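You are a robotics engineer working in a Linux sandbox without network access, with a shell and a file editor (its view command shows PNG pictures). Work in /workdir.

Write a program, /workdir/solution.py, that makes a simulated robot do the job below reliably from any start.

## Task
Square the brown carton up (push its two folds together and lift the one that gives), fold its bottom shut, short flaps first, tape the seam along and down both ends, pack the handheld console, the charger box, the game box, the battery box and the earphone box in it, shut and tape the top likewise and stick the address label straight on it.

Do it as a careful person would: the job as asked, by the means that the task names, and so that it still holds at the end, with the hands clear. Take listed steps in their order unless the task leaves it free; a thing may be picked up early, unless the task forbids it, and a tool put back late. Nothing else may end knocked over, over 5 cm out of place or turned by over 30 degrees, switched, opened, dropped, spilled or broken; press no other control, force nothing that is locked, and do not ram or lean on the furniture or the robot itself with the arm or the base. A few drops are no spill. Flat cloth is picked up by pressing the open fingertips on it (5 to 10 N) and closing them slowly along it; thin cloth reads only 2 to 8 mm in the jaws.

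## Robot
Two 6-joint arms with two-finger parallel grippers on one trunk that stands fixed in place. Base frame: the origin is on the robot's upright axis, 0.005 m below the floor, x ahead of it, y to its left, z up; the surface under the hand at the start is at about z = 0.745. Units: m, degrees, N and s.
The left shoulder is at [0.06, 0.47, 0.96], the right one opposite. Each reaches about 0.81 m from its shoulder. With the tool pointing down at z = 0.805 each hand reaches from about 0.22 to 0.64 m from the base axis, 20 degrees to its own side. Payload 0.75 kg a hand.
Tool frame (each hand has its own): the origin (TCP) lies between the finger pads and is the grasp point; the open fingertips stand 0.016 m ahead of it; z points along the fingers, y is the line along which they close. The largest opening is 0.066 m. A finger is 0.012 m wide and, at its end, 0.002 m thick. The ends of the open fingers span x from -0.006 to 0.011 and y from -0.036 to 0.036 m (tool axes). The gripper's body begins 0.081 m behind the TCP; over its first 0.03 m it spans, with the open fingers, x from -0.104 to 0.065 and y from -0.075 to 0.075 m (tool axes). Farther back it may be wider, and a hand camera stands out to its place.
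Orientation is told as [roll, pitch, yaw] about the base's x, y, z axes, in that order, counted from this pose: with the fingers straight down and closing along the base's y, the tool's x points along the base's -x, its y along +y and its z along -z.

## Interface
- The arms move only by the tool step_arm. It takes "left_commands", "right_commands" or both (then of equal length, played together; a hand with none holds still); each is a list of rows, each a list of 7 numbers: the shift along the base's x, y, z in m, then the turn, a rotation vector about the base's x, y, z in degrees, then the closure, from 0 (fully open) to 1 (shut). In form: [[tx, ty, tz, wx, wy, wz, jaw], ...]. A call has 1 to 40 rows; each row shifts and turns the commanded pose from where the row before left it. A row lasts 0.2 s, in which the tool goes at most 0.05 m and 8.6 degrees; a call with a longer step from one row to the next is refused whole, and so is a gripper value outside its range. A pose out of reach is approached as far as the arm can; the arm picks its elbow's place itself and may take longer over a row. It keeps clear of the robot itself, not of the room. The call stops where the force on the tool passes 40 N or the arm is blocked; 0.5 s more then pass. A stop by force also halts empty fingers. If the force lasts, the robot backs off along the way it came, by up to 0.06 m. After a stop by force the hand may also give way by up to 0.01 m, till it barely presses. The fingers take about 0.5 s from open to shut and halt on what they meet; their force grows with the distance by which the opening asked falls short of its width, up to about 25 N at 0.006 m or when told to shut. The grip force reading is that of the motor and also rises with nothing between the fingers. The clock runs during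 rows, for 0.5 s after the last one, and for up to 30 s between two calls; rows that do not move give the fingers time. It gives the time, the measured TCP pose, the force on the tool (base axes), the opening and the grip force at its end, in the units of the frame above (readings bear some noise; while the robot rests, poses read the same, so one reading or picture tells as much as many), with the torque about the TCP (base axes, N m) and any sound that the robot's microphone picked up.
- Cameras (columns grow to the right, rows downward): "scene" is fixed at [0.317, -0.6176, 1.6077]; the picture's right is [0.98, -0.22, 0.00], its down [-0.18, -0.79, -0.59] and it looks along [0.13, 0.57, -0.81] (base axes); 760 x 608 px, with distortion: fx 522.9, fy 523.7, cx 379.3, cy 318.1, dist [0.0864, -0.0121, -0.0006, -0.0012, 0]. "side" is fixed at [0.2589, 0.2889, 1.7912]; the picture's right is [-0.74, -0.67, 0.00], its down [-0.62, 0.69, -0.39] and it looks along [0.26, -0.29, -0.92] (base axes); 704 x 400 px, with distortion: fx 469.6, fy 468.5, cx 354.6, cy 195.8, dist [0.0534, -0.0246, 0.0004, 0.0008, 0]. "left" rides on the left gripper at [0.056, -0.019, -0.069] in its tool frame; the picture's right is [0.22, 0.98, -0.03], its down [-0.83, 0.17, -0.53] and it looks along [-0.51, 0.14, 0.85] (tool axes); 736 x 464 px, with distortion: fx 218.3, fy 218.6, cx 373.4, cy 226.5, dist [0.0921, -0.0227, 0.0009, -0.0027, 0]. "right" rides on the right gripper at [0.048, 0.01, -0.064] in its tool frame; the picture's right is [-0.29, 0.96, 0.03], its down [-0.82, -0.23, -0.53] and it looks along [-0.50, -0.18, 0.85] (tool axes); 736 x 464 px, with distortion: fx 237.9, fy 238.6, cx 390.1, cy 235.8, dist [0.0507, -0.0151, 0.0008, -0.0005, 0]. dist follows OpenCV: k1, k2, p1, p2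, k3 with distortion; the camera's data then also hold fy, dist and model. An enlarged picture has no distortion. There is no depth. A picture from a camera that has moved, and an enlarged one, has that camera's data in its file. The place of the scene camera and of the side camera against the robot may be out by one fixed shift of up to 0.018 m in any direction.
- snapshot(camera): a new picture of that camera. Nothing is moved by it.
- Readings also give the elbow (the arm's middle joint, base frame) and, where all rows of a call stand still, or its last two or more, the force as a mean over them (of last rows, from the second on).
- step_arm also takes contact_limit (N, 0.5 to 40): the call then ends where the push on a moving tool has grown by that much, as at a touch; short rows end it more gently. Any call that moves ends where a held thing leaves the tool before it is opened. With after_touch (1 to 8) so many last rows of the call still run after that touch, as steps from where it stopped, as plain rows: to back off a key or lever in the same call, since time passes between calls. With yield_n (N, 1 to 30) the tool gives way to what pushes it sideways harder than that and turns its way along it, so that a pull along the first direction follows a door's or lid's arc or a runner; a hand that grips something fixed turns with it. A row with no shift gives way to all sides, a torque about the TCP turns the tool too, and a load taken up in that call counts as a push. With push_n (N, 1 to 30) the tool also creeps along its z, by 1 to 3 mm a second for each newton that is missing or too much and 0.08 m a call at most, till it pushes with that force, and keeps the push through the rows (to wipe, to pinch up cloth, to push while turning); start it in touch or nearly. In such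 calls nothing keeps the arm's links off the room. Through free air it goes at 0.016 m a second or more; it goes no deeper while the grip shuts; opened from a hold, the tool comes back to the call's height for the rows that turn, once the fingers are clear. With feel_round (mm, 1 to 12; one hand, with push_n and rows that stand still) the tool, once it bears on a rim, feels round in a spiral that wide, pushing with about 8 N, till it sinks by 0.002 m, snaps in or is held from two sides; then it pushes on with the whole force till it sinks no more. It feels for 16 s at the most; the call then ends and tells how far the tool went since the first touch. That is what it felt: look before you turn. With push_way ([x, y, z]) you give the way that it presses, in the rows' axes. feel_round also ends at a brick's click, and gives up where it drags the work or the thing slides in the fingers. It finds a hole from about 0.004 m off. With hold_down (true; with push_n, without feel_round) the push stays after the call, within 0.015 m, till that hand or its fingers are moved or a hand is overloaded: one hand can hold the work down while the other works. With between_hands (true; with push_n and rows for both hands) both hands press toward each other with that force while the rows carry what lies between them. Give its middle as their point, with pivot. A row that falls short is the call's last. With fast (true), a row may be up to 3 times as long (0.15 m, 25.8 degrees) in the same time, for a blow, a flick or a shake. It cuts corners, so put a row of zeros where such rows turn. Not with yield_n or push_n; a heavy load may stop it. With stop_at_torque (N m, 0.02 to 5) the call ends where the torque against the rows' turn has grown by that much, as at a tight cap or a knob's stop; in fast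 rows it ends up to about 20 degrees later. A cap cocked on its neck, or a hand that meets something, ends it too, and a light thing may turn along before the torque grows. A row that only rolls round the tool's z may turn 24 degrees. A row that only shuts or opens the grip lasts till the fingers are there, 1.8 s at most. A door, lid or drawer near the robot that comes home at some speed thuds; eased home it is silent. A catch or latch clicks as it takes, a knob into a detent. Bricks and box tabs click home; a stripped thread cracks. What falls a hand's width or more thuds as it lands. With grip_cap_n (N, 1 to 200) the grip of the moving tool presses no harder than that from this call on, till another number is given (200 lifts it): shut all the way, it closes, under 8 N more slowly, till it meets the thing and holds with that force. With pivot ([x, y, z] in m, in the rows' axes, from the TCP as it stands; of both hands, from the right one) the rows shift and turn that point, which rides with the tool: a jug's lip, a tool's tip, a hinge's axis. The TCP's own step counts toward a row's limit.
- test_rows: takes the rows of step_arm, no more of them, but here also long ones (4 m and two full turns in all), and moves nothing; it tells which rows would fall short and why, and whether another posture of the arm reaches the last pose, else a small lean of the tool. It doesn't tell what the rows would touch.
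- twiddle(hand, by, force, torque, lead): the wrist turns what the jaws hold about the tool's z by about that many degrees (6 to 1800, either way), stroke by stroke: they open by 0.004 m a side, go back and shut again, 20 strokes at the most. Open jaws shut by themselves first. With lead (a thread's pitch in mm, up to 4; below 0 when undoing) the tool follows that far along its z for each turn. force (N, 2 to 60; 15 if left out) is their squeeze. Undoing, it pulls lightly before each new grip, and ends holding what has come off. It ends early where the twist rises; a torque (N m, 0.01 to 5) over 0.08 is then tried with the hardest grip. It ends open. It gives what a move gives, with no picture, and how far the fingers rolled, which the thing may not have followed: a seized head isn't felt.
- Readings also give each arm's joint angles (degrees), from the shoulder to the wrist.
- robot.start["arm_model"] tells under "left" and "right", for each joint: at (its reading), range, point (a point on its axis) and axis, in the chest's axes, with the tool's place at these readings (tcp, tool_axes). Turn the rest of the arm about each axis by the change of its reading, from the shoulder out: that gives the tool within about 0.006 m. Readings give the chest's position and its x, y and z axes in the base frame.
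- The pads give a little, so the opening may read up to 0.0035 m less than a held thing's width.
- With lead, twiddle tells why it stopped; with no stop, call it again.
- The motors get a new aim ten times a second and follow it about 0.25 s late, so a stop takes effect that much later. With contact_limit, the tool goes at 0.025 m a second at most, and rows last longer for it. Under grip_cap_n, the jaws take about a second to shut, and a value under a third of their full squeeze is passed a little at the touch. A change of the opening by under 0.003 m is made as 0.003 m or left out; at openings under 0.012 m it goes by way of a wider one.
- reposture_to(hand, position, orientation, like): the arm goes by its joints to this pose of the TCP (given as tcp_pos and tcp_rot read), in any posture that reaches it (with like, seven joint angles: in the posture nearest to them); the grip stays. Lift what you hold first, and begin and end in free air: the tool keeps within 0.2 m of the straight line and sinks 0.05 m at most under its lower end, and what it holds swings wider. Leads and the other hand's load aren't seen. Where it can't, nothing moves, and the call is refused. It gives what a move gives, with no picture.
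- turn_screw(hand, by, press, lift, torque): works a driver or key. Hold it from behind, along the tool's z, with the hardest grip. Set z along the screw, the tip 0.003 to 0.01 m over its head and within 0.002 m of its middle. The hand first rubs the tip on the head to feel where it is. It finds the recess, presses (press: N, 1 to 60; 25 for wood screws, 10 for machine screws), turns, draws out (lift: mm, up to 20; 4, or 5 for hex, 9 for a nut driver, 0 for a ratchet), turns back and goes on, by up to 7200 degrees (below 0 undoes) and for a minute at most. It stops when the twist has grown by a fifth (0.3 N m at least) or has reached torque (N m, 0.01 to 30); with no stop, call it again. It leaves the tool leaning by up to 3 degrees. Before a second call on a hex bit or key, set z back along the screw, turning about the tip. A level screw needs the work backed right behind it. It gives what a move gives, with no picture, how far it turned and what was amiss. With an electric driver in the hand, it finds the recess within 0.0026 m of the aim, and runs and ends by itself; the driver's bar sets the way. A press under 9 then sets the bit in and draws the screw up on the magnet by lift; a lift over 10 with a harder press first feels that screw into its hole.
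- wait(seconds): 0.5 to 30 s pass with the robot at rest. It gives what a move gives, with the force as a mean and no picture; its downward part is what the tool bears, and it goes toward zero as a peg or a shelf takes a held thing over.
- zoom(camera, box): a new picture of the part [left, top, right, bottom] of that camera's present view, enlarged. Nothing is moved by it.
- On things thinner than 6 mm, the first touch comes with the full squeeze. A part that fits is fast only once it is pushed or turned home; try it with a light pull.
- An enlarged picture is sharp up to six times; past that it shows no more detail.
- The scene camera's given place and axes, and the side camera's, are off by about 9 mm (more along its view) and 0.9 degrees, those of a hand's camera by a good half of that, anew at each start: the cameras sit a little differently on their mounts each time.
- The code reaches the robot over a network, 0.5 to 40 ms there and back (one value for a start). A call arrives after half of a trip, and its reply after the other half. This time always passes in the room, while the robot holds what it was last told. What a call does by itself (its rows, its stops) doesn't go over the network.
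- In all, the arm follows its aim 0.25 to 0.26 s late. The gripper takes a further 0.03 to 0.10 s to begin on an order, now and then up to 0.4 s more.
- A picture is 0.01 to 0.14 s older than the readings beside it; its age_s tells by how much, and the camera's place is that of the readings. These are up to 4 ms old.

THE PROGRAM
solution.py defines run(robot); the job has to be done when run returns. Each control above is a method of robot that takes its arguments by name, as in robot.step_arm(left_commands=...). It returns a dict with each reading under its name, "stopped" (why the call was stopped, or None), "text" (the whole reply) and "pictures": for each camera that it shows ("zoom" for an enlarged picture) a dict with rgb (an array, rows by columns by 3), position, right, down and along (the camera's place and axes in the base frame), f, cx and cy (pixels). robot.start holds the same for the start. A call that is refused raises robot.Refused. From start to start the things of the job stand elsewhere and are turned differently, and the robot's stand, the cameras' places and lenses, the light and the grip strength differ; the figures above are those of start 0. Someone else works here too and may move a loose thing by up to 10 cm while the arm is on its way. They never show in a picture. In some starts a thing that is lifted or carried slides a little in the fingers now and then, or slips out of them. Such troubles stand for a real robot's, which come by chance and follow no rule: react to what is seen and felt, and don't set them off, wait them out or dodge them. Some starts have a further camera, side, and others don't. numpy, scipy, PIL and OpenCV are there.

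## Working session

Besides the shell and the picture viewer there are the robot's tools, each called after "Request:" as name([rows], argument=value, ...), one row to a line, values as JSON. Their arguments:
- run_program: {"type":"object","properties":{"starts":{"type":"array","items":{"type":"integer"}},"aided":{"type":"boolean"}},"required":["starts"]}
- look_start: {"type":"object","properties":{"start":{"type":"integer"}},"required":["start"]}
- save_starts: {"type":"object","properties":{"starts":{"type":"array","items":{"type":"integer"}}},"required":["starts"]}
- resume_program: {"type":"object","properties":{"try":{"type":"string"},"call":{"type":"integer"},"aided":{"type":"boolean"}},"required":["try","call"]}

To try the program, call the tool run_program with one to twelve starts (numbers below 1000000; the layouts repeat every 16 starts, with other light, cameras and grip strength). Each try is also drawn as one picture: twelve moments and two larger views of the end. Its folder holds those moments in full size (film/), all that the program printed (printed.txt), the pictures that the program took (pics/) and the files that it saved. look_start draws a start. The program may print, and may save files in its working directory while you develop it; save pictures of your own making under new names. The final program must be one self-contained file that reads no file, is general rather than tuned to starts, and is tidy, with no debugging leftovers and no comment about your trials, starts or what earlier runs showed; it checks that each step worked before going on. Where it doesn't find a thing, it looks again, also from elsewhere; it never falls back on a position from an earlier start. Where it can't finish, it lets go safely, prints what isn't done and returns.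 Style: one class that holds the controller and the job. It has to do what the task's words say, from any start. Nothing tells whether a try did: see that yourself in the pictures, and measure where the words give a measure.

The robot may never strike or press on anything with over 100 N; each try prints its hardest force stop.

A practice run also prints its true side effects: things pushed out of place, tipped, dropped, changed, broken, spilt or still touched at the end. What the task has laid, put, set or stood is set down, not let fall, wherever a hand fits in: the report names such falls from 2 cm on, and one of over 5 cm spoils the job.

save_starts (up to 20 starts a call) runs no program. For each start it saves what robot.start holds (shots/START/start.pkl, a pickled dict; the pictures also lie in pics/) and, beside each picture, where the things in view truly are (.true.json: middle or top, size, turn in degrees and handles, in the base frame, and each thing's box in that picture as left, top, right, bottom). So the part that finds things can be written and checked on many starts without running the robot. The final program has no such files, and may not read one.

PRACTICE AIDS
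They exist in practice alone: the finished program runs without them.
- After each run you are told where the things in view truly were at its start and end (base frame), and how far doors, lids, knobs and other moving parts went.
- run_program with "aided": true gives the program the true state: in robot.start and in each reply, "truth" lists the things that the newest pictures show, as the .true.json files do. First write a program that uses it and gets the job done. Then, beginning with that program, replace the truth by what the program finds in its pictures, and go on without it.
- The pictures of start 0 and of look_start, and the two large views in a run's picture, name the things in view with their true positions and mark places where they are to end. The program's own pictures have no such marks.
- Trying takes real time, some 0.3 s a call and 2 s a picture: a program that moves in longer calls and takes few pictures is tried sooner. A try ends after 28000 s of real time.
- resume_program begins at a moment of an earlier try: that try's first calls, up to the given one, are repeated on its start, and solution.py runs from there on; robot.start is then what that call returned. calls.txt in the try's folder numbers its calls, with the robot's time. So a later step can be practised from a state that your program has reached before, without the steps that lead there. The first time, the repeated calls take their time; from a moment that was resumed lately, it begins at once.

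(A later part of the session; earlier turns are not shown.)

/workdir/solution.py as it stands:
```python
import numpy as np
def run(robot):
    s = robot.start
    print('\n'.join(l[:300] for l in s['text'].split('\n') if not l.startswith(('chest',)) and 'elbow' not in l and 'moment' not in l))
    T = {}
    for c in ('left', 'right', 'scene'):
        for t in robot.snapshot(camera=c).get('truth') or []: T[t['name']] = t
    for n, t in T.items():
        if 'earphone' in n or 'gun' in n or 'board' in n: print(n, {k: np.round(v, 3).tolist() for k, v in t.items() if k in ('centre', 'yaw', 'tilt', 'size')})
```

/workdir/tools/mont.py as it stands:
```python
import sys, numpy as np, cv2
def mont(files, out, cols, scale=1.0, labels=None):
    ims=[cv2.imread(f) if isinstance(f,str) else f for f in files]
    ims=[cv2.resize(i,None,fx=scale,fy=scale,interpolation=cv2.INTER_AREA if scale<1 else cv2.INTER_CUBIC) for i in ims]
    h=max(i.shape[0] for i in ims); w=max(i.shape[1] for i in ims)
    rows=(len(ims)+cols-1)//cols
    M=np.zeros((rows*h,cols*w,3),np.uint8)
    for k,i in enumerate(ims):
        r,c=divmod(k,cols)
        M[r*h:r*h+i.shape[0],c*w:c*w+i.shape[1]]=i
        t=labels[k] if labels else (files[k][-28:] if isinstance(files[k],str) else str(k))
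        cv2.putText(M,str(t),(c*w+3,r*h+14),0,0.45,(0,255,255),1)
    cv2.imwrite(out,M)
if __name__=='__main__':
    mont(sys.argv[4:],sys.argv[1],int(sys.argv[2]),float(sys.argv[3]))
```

```bash
cd /workdir && ls && ls tmp | head -50 && diff -r src tmp/src_128; wc -l src/*.py solution.py tmp/solution_128.py; cat tools/final.sh
```

```text
__pycache__
dev
pics
runs
shots
solution.py
src
start0
tmp
tools
a.pkl
a.py
b.pkl
b.py
c.pkl
c.png
c.py
cl.py
d.pkl
d.py
e.pkl
e.py
e1.py
ed.py
f.pkl
f1.py
f2.py
g.pkl
gk.py
h.pkl
i1.py
i2.py
items.py
k.py
l.py
l.txt
l128.png
lay.png
lay.py
log.txt
m.png
m2.png
o1.txt
p1.py
p2.py
p3.py
pre.py
probe.py
probe2.py
probe3.py
q1.py
q10.py
q11.py
q12.py
q13.py
q2.py
q3.py
q4.py
q5.py
q6.py
diff -r src/d_job.py tmp/src_128/d_job.py
18,20c18
<         """The aim of nearly shut fingertips on a level surface; they lean out as far as the reach needs, and toward an obstacle.
< 
<         Near the shoulder they lean in, lest the folded arm wedge itself as it drags outward."""
---
>         """The aim of nearly shut fingertips on a level surface; they lean out as far as the reach needs, and toward an obstacle."""
22c20
<         return Aim(place, facing(unit(reach), np.interp(np.linalg.norm(reach), (0.22, 0.47, 0.68, 0.74), (-25, 0, 38, 52))), 0.75, -force * Z)
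---
>         return Aim(place, facing(unit(reach), np.interp(np.linalg.norm(reach), (0.47, 0.68, 0.74), (0, 38, 52))), 0.75, -force * Z)
   210 src/a2_sight.py
   252 src/a_head.py
   257 src/b_core.py
   191 src/c_see.py
   613 src/d_job.py
     9 solution.py
  1525 tmp/solution_128.py
  3057 total
#!/bin/bash
cd /workdir; cat src/a_head.py src/a2_sight.py src/b_core.py src/c_see.py src/d_job.py > solution.py; printf '\n\ndef run(robot):\n    Job(robot).run()\n' >> solution.py; python3 -m py_compile solution.py && wc -l solution.py
```

```bash
cd /workdir && cp tmp/solution_128.py solution.py && grep -n "def leave_gun" -A75 src/d_job.py
```

```text
364:    def leave_gun(self, tilt):
365-        self.load["right"] = 0
366-        self.move(right=self.upending(0), speed=0.03)
367-        self.grip("right", 0.58)
368-        self.move(right=[self.at_gun(tilt, 0, 0, 0.5, 9), self.at_gun(tilt, 0, 0.07, 0.5, 9), self.at_gun(tilt, 0.1, 0.07, 0.5, 9)], spin=15)
369-
370-    # ------------------------------------------------------------------ packing
371-
372-    def lay_down(self):
373-        """Lifts the carton between both hands, at its centre of gravity, and rolls it onto its far wall."""
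374-        def rolled(spot, roll, height, apart=0.0, force=0):
375-            middle, e, _ = self.on_table(spot, height)
376-            return [Aim(middle - (LONG / 2 + 0.003 + apart) * way, turn(roll * e) @ tool(lean(-Z, way, 56), -e), 1, force * way) for way in (e, -e)]
377-
378-        self.bring_to(ABREAST)
379-        start, end = self.carton[:3] - 0.004 * X, ABREAST + 0.03 * X
380-        self.fly(*map(list, zip(rolled(start, 25, 0.22, 0.04), rolled(start, 66, 0.135, 0.025), rolled(start, 66, 0.113, 0.02))))
381-        self.together([rolled(start, 66, 0.113), rolled(start, 66, 0.113, 0, 20), rolled(start, 66, 0.13, 0, 20)], speed=0.05)
382-        self.together([rolled(end, roll, 0.15, 0, 20) for roll in range(51, -25, -15)], spin=25)
383-        self.together([rolled(end, -24, 0.081, 0, 20), rolled(end, -24, 0.081), rolled(end, -24, 0.081, 0.012), rolled(end, -20, 0.11, 0.025)], speed=0.05)
384-        self.fly(*rolled(end, -10, 0.21, 0.04))
385-        self.sleeve = np.r_[end + 0.012 * X, 90]
386-
387-    def splay_long_flaps(self):
388-        """Bends the long flaps far out, to make room for the hand."""
389-        def pulling(angle, radius=0.058):
390-            middle, e, across = self.on_table(self.carton, self.rim + 0.002)
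391-            return [Aim(middle + 0.006 * e + SHORT / 2 * way + radius * lean(Z, way, angle), tool(lean(-Z, side * e, 33) + out * across, across), 1)
392-                    for way, side, out in ((across, 1, 0.32), (-across, -1, 0.1))]
393-
394-        self.bring_to(ABREAST, 1.4)
395-        self.fly(*pulling(-12, 0.11))
396-        self.together([pulling(angle) for angle in np.linspace(-22, 112, 11)], speed=0.08)
397-        self.call("wait", seconds=8)
398-        self.together([pulling(angle) for angle in (100, 70, 40)] + [pulling(20, 0.12)])
399-        self.carton[6:] = -65
400-
401-    def grasp_height(self, name):
402-        """How far above an item's foot the fingertips take it."""
403-        return max(0.006, size_of(name, self.items[name])[2] - 0.016)
404-
405-    def gap_to_others(self, name, points):
406-        return min((outside(item, size_of(other, item), points).min() for other, item in self.items.items() if other != name), default=1)
407-
408-    def gap_to_wall(self, points):
409-        foot, _, beyond = self.on_table(self.wall)
410-        return np.min((foot - points) @ beyond)
411-
412-    def room_for(self, place, axes):
413-        """By how much the left hand at a pose keeps off its joints' ends, the wall, the open carton and, above all, the bench."""
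414-        hull = place + HULL @ axes.T
415-        joints = min(leeway(inverse("left", place + lift * Z, axes)) for lift in (0, 0.07))
416-        bench = (hull[:, None, ::2] - BENCH).max(2).min()
417-        return min((joints - 4) / 500, bench, 20 * bench, self.gap_to_wall(hull) - 0.015, outside(self.carton, (0.25, 0.32), hull).min())
418-
419-    def grasp_of(self, name, spot):
420-        """The roomiest upright grasp of an item at a spot: how much room it leaves, and the tool's axes."""
421-        middle, size = self.on_table(spot, 0.012)[0], size_of(name, self.items[name])
422-        grasps = []
423-        for quarter in range(0, 4, 1 if size[0] == size[1] else 2):
424-            a, b = level(spot[2] + 90 * quarter)
425-            fingers = [middle + i * 0.012 * a + j * 0.045 * b for i in (-1, 1) for j in (-1, 1)]
426-            grasps.append((min(self.room_for(middle, tool(-Z, b)), self.gap_to_others(name, fingers) + 0.01) + a[0] / 1000, tool(-Z, b)))
427-        return max(grasps, key=lambda grasp: grasp[0])
428-
429-    def handy_spot(self, name):
430-        """The nearest spot at which an item can be grasped, and whether other items are in its way there. One that leans has to go downhill."""
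431-        item = self.items[name]
432-        if np.abs(item[5:7]).max() > 15:
433-            return item[:3] + 0.05 * level(item[2] + heading(item[5:7]) - 90)[0], False
434-        if self.grasp_of(name, item)[0] > 0:
435-            return item[:3], False
436-        blocked = []
437-        for far in np.arange(0.02, 0.25, 0.02):
438-            if blocked and far > np.linalg.norm(blocked[0] - item[:3]) + 0.03:
439-                break
```

```bash
cd /workdir && sed -n 215,368p src/d_job.py
```

```text
        """Folds both long flaps at once and holds them down till their creases have set.

        A short flap that an item has kept from setting would jam them. Then the left one goes first, while the right hand pins that flap."""
        self.bring_to(self.aslant(), 1.4)
        middle, e, across = self.on_table(self.carton, self.rim + 0.002)

        def spread(angle, off=0.0):
            return [Aim(middle + along * e - (SHORT / 2 + off) * way + FLAP * lean(Z, way, angle) - 0.022 * lean(Z, way, max(angle, 17 - tilt) + 13),
                        facing(way, tilt), 0) for way, along, tilt in ((-across, -0.062, 58), (across, -0.015, 27))]

        first = max(min(self.carton[6:]), -65) - 5
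        left, right = ([aim._replace(place=aim.place + 0.035 * Z), aim] for aim in spread(first, 0.02))
        strokes = [spread(angle) for angle in np.linspace(first, 90, 16)] + [[Aim(push=-10 * Z)] * 2]
        self.top_folds += self.rim == LOW
        if self.top_folds > (min(self.carton[4:6]) > 78):
            pin = middle - (-1) ** (np.argmin(self.carton[4:6]) + self.top_folds // 3) * 0.096 * e - 0.035 * across
            above = Aim(pin + 0.11 * Z, facing(e, 0), 1, 0)
            self.fly(left, [above, Aim(pin + 0.03 * Z)])
            self.move(right=[Aim(pin), Aim(push=-20 * Z)], speed=0.05)
            self.move([aim for aim, _ in strokes], speed=0.06)
            self.fly(right=[above, *right])
            self.move(right=[aim for _, aim in strokes], speed=0.06)
        else:
            self.fly(left, right)
            self.together(strokes, speed=0.06)
        self.call("wait", seconds=8)
        self.together([[Aim(push=0)] * 2] + [spread(angle) for angle in (70, 45, 20)])
        self.carton[4:] = 87, 87, 48, 48

    # ------------------------------------------------------------------ tape

    def at_gun(self, tilt, height=0.0, back=0.0, jaw=None, leaning=0):
        """The aim at which the right hand, tilted toward the roller, has the handle of the lying gun; it may lean away from the label feeder."""
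        middle, a, b = self.on_table(self.gun, 0.037 + height)
        axes = turn(-leaning * a) @ tool(lean(-Z, a, tilt), -b)
        return Aim(middle + GRIP @ np.array([a, b, Z]) - leaning / 4000 * b - back * lean(-Z, a, tilt), axes, jaw)

    def take_gun(self, tilt):
        self.fly(right=[self.at_gun(tilt, 0.1, 0.07, 0.45, 9), self.at_gun(tilt, 0.02, 0.07, 0.45, 9)])
        self.see_gun(glance=True)
        self.fly(right=self.at_gun(tilt, 0, 0.07, 0.45, 9), speed=0.1)
        self.move(right=[self.at_gun(tilt, 0, 0, 0.45, 9), self.at_gun(tilt, 0, 0, 0.58, 8), self.at_gun(tilt)], speed=0.06, spin=12)
        self.clasp("right", "the tape gun", 0.0217, 0.003)
        hand, (middle, a, b) = self.pose("right"), self.on_table(self.gun, 0.037)
        self.held = (middle - hand.place) @ hand.axes, hand.axes.T @ np.column_stack([a, b, Z])
        self.load["right"] = GUN_WEIGHT / 2

    def shift_gun(self, spot):
        self.take_gun(5)
        self.move(right=self.at_gun(5, 0.008))
        self.gun[:3] = spot
        self.move(right=self.at_gun(5, 0.008), speed=0.04, spin=12)
        self.leave_gun(5)

    def bring_gun_to(self, spot):
        """Sees that the gun lies at a spot, or a little ahead of it."""
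        def there():
            return np.all(np.abs(self.gun[:3] - spot - (0.012, 0, -3)) < (0.021, 0.02, 8))

        self.see_gun()
        self.achieve(partial(self.shift_gun, spot), self.see_gun, there, "the tape gun is out of place")

    def see_gun_in_hand(self):
        hand = self.pose("right")
        place, axes = hand.place + hand.axes @ self.held[0], hand.axes @ self.held[1]
        self.fly(self.vantage("left", np.array([0.4, 0.1, 1.08]), place))
        found, score = fit(self.look(place, 0.18, HANDS), partial(loose_shape, gun_body(), place, axes), np.zeros(6), (0.025, 0.003, 0.012, 2, 20, 2))
        if score < 0.15:
            raise RuntimeError("the tape gun has slipped")
        self.held = (place + axes @ found[:3] - hand.place) @ hand.axes, self.held[1] @ turn(found[3:])

    def rolling(self, along, height, tilt, push=0 * Z):
        """The aim that sets the gun's roller so far along the seam and above the rim, with its handle tilted toward the near end."""
        middle, e, across = self.on_table(self.carton, self.rim + height)
        gun = np.column_stack([lean(-Z, e, tilt), lean(e, Z, tilt), -across])
        axes = gun @ self.held[1].T
        roller = middle + along * e
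        place = roller - gun @ ROLLER - axes @ self.held[0]
        torque = (np.cross(roller - place, push) + np.cross(roller + gun @ (0.7 * ROLL - ROLLER) - place, GUN_WEIGHT * Z)) @ across
        lever = torque / max(18, self.now["right_finger_force"])  # a long one pries the fingers apart, so the hand has to turn farther
        return Aim(place, turn(np.interp(abs(lever), (0.0167, 0.054), (0, 12)) * np.sign(lever) * across) @ axes, 1, push)

    def upending(self, share, lift=0.0):
        """The aim that tips the gun up about its roller, at its place on the board: a weak grip cannot hold it level."""
        middle, a, b = self.on_table(self.gun, 0.037 + lift)
        lying, toe = np.column_stack([a, b, Z]), ROLLER + [0.008, -0.008, -0.029]
        gun = turn(-share ** 2 * (20 + self.gun[2]) * Z) @ turn(45 * share * b) @ turn(55 * share ** 2 * a) @ lying
        axes = gun @ self.held[1].T
        return Aim(middle + (lying - gun) @ toe - axes @ self.held[0], axes, 1, 0)

    def tape(self):
        """Fetches the gun from where the hand clears the robot's bench, tapes the seam and lays the gun back."""
        tilt, home = 28 if self.rim == TALL else 35, self.gun_home
        self.bring_to(self.aslant())
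        self.bring_gun_to(np.r_[home[:2] + max(0, 0.435 - home[0]) * level(home[2])[0][:2], min(home[2], 3)])
        self.take_gun(tilt)
        self.move(right=[self.upending(share) for share in np.linspace(0.2, 1, 5)], spin=25)
        self.load["right"] = GUN_WEIGHT
        try:
            self.move(right=self.upending(1, 0.1))
            self.fly(right=self.rolling(0.15, 0.03, -12))
            self.see_gun_in_hand()
            self.roll_tape()
        finally:
            if self.width("right") > 0.015:
                self.return_gun(tilt)

    def return_gun(self, tilt):
        hand, (middle, e, across) = self.pose("right"), self.on_table(self.carton)
        along = (hand.place + hand.axes @ (self.held[0] + self.held[1] @ ROLLER) - middle) @ e
        clear = self.rolling(along, 0.05, np.interp(along, (-0.15, 0.15), (20, -10)))
        for nearer in (0, 0.04, 0.08):
            with suppress(RuntimeError):
                self.move(right=clear._replace(place=clear.place - nearer * across))
                break
        self.fly(self.shifted("left", 0.07 * Z + 0.03 * Y))
        self.fly(right=[self.rolling(0.15, 0.06, -10), self.upending(1, 0.1), self.upending(1, 0.02)])
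        self.load["right"] = GUN_WEIGHT / 2
        self.move(right=[self.upending(share, 0.004) for share in np.linspace(1, 0, 6)], speed=0.06, spin=25)
        self.leave_gun(tilt)

    def roll_tape(self):
        """Rolls tape up the far end, along the seam and down the near end, while the left hand holds the flaps shut."""
        middle, e, across = self.on_table(self.carton, self.rim + 0.006)
        astride, aside = middle - 0.05 * e, middle - 0.045 * e + 0.057 * across
        self.fly(Aim(astride + 0.08 * Z, facing(e, 35), 0), self.rolling(0.14, -0.01, -45))
        self.move([Aim(astride + 0.02 * Z), Aim(astride, push=-14 * Z)], speed=0.06)
        pace = dict(speed=0.04, spin=20)
        self.move([Aim(), Aim(push=6 * e - 14 * Z)], [self.rolling(0.127, -0.016, -58), self.rolling(0.125, -0.016, -58, -7 * e)], **pace)
        self.move(right=self.rolling(0.125, -0.05, -58, -7 * e), **pace)
        self.move(right=[self.rolling(0.125, -0.05, -45, -6 * e), self.rolling(0.125, 0.004, -45, -6 * e)], **pace)
        self.move(Aim(push=-14 * Z), [self.rolling(0.128, 0.006, -40), self.rolling(0.125, 0.028, -20), self.rolling(0.092, 0.026, 8)], **pace)
        self.move(right=[self.rolling(0.092, 0.016, 10), self.rolling(0.092, 0.016, 10, -8 * Z)], **pace)
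        self.move(right=self.rolling(0.112, 0.016, 10, -7 * Z), **pace)
        self.move(right=[self.rolling(0.114, 0.026, 10), self.rolling(0.092, 0.026, 10), self.rolling(0.092, 0.016, 10, -8 * Z)], **pace)
        self.move(right=self.rolling(0.05, 0.016, 10, -8 * Z), **pace)
        self.move(Aim(astride + 0.03 * Z, push=0), speed=0.05)
        self.fly(Aim(aside + 0.03 * Z, facing(lean(across, -e, 25), -35), 0.4))
        self.move([Aim(aside + 0.003 * Z), Aim(aside, push=-15 * Z)], speed=0.05)
        self.move(right=[self.rolling(-0.06, 0.016, 15, -8 * Z), self.rolling(-0.095, 0.016, 22, -8 * Z)], **pace)
        self.move(right=[self.rolling(-0.12, 0.016, 28, -7 * Z), self.rolling(-0.134, 0.006, 42), self.rolling(-0.135, -0.022, 54)], **pace)
        self.move(Aim(push=-7 * e - 16 * Z), self.rolling(-0.125, -0.024, 56, 7 * e), **pace)
        self.move(right=self.rolling(-0.125, -0.004, 56, 7 * e), **pace)
        self.move(right=[self.rolling(-0.135, -0.004, 54), self.rolling(-0.135, -0.018, 56), self.rolling(-0.125, -0.02, 58, 7 * e)], **pace)
        self.move(right=self.rolling(-0.125, -0.05, 58, 7 * e), **pace)
        self.move(right=[self.rolling(-0.125, -0.052, 45, 6 * e), self.rolling(-0.127, -0.052, 33, 4 * e)], **pace)
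        self.move(Aim(push=-14 * Z), self.rolling(-0.15, -0.05, 33), **pace)
        self.carton[4:] = 90

    def leave_gun(self, tilt):
        self.load["right"] = 0
        self.move(right=self.upending(0), speed=0.03)
        self.grip("right", 0.58)
        self.move(right=[self.at_gun(tilt, 0, 0, 0.5, 9), self.at_gun(tilt, 0, 0.07, 0.5, 9), self.at_gun(tilt, 0.1, 0.07, 0.5, 9)], spin=15)
```

```bash
cd /workdir && ls runs/132_start640004 runs/132_start640004/pics | head -40
```

```text
runs/132_start640004:
calls.txt
film
film.png
pics
printed.txt
solution.py

runs/132_start640004/pics:
570_left.json
570_left.png
571_right.json
571_right.png
572_scene.json
572_scene.png
```

```bash
cd /workdir && cat runs/132_start640004/solution.py; cat runs/132_start640004/printed.txt; python3 tools/mont.py tmp/m.png 2 1 runs/132_start640004/pics/*.png; ls runs/132_start640004/film
```

```text
import numpy as np
def run(robot):
    s = robot.start
    print('\n'.join(l[:300] for l in s['text'].split('\n') if not l.startswith(('chest',)) and 'elbow' not in l and 'moment' not in l))
    T = {}
    for c in ('left', 'right', 'scene'):
        for t in robot.snapshot(camera=c).get('truth') or []: T[t['name']] = t
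    for n, t in T.items():
        if 'earphone' in n or 'gun' in n or 'board' in n: print(n, {k: np.round(v, 3).tolist() for k, v in t.items() if k in ('centre', 'yaw', 'tilt', 'size')})
time: 894.4
left_tcp_pos: [0.3962, 0.0637, 0.9376]
left_tcp_rot: [0.9, 34.6, 75.4]
left_wrist_force: [0.9, -0.2, 0.0]
left_width: 0.04
left_finger_force: 0.1
left_joint angles: [39.0, 27.1, 0.0, 82.0, 36.6, 61.5, 98.7]
right_tcp_pos: [0.4113, -0.3596, 0.8026]
right_tcp_rot: [2.6, 42.1, 169.7]
right_wrist_force: [-3.5, 0.2, 6.6]
right_width: 0.0219
right_finger_force: 20.9
right_joint angles: [32.9, 17.8, 0.0, 139.6, -105.6, 30.7, -36.3]
right joints allow a turn about the tool's z of: [210.0, -140.0]
stops so far: 1, the hardest at 42 N
stopped in row 1 (right hand): the force on the tool passed its limit at 42 N (the readings are from after the stop); the commanded pose is now the measured one
earphone box {'centre': [0.419, -0.024, 0.783], 'size': [0.049, 0.049, 0.025], 'yaw': 51.0, 'tilt': 0}
cream job board {'centre': [0.433, -0.415, 0.752], 'size': [0.24, 0.34, 0.008], 'yaw': -106.0, 'tilt': 0}
red tape gun {'centre': [0.457, -0.361, 0.793], 'size': [0.307, 0.125, 0.058], 'yaw': -15.0, 'tilt': 4}
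00_0s.png
01_40s.png
02_83s.png
03_129s.png
04_162s.png
05_237s.png
06_301s.png
07_421s.png
08_521s.png
09_715s.png
10_844s.png
11_894s.png
```

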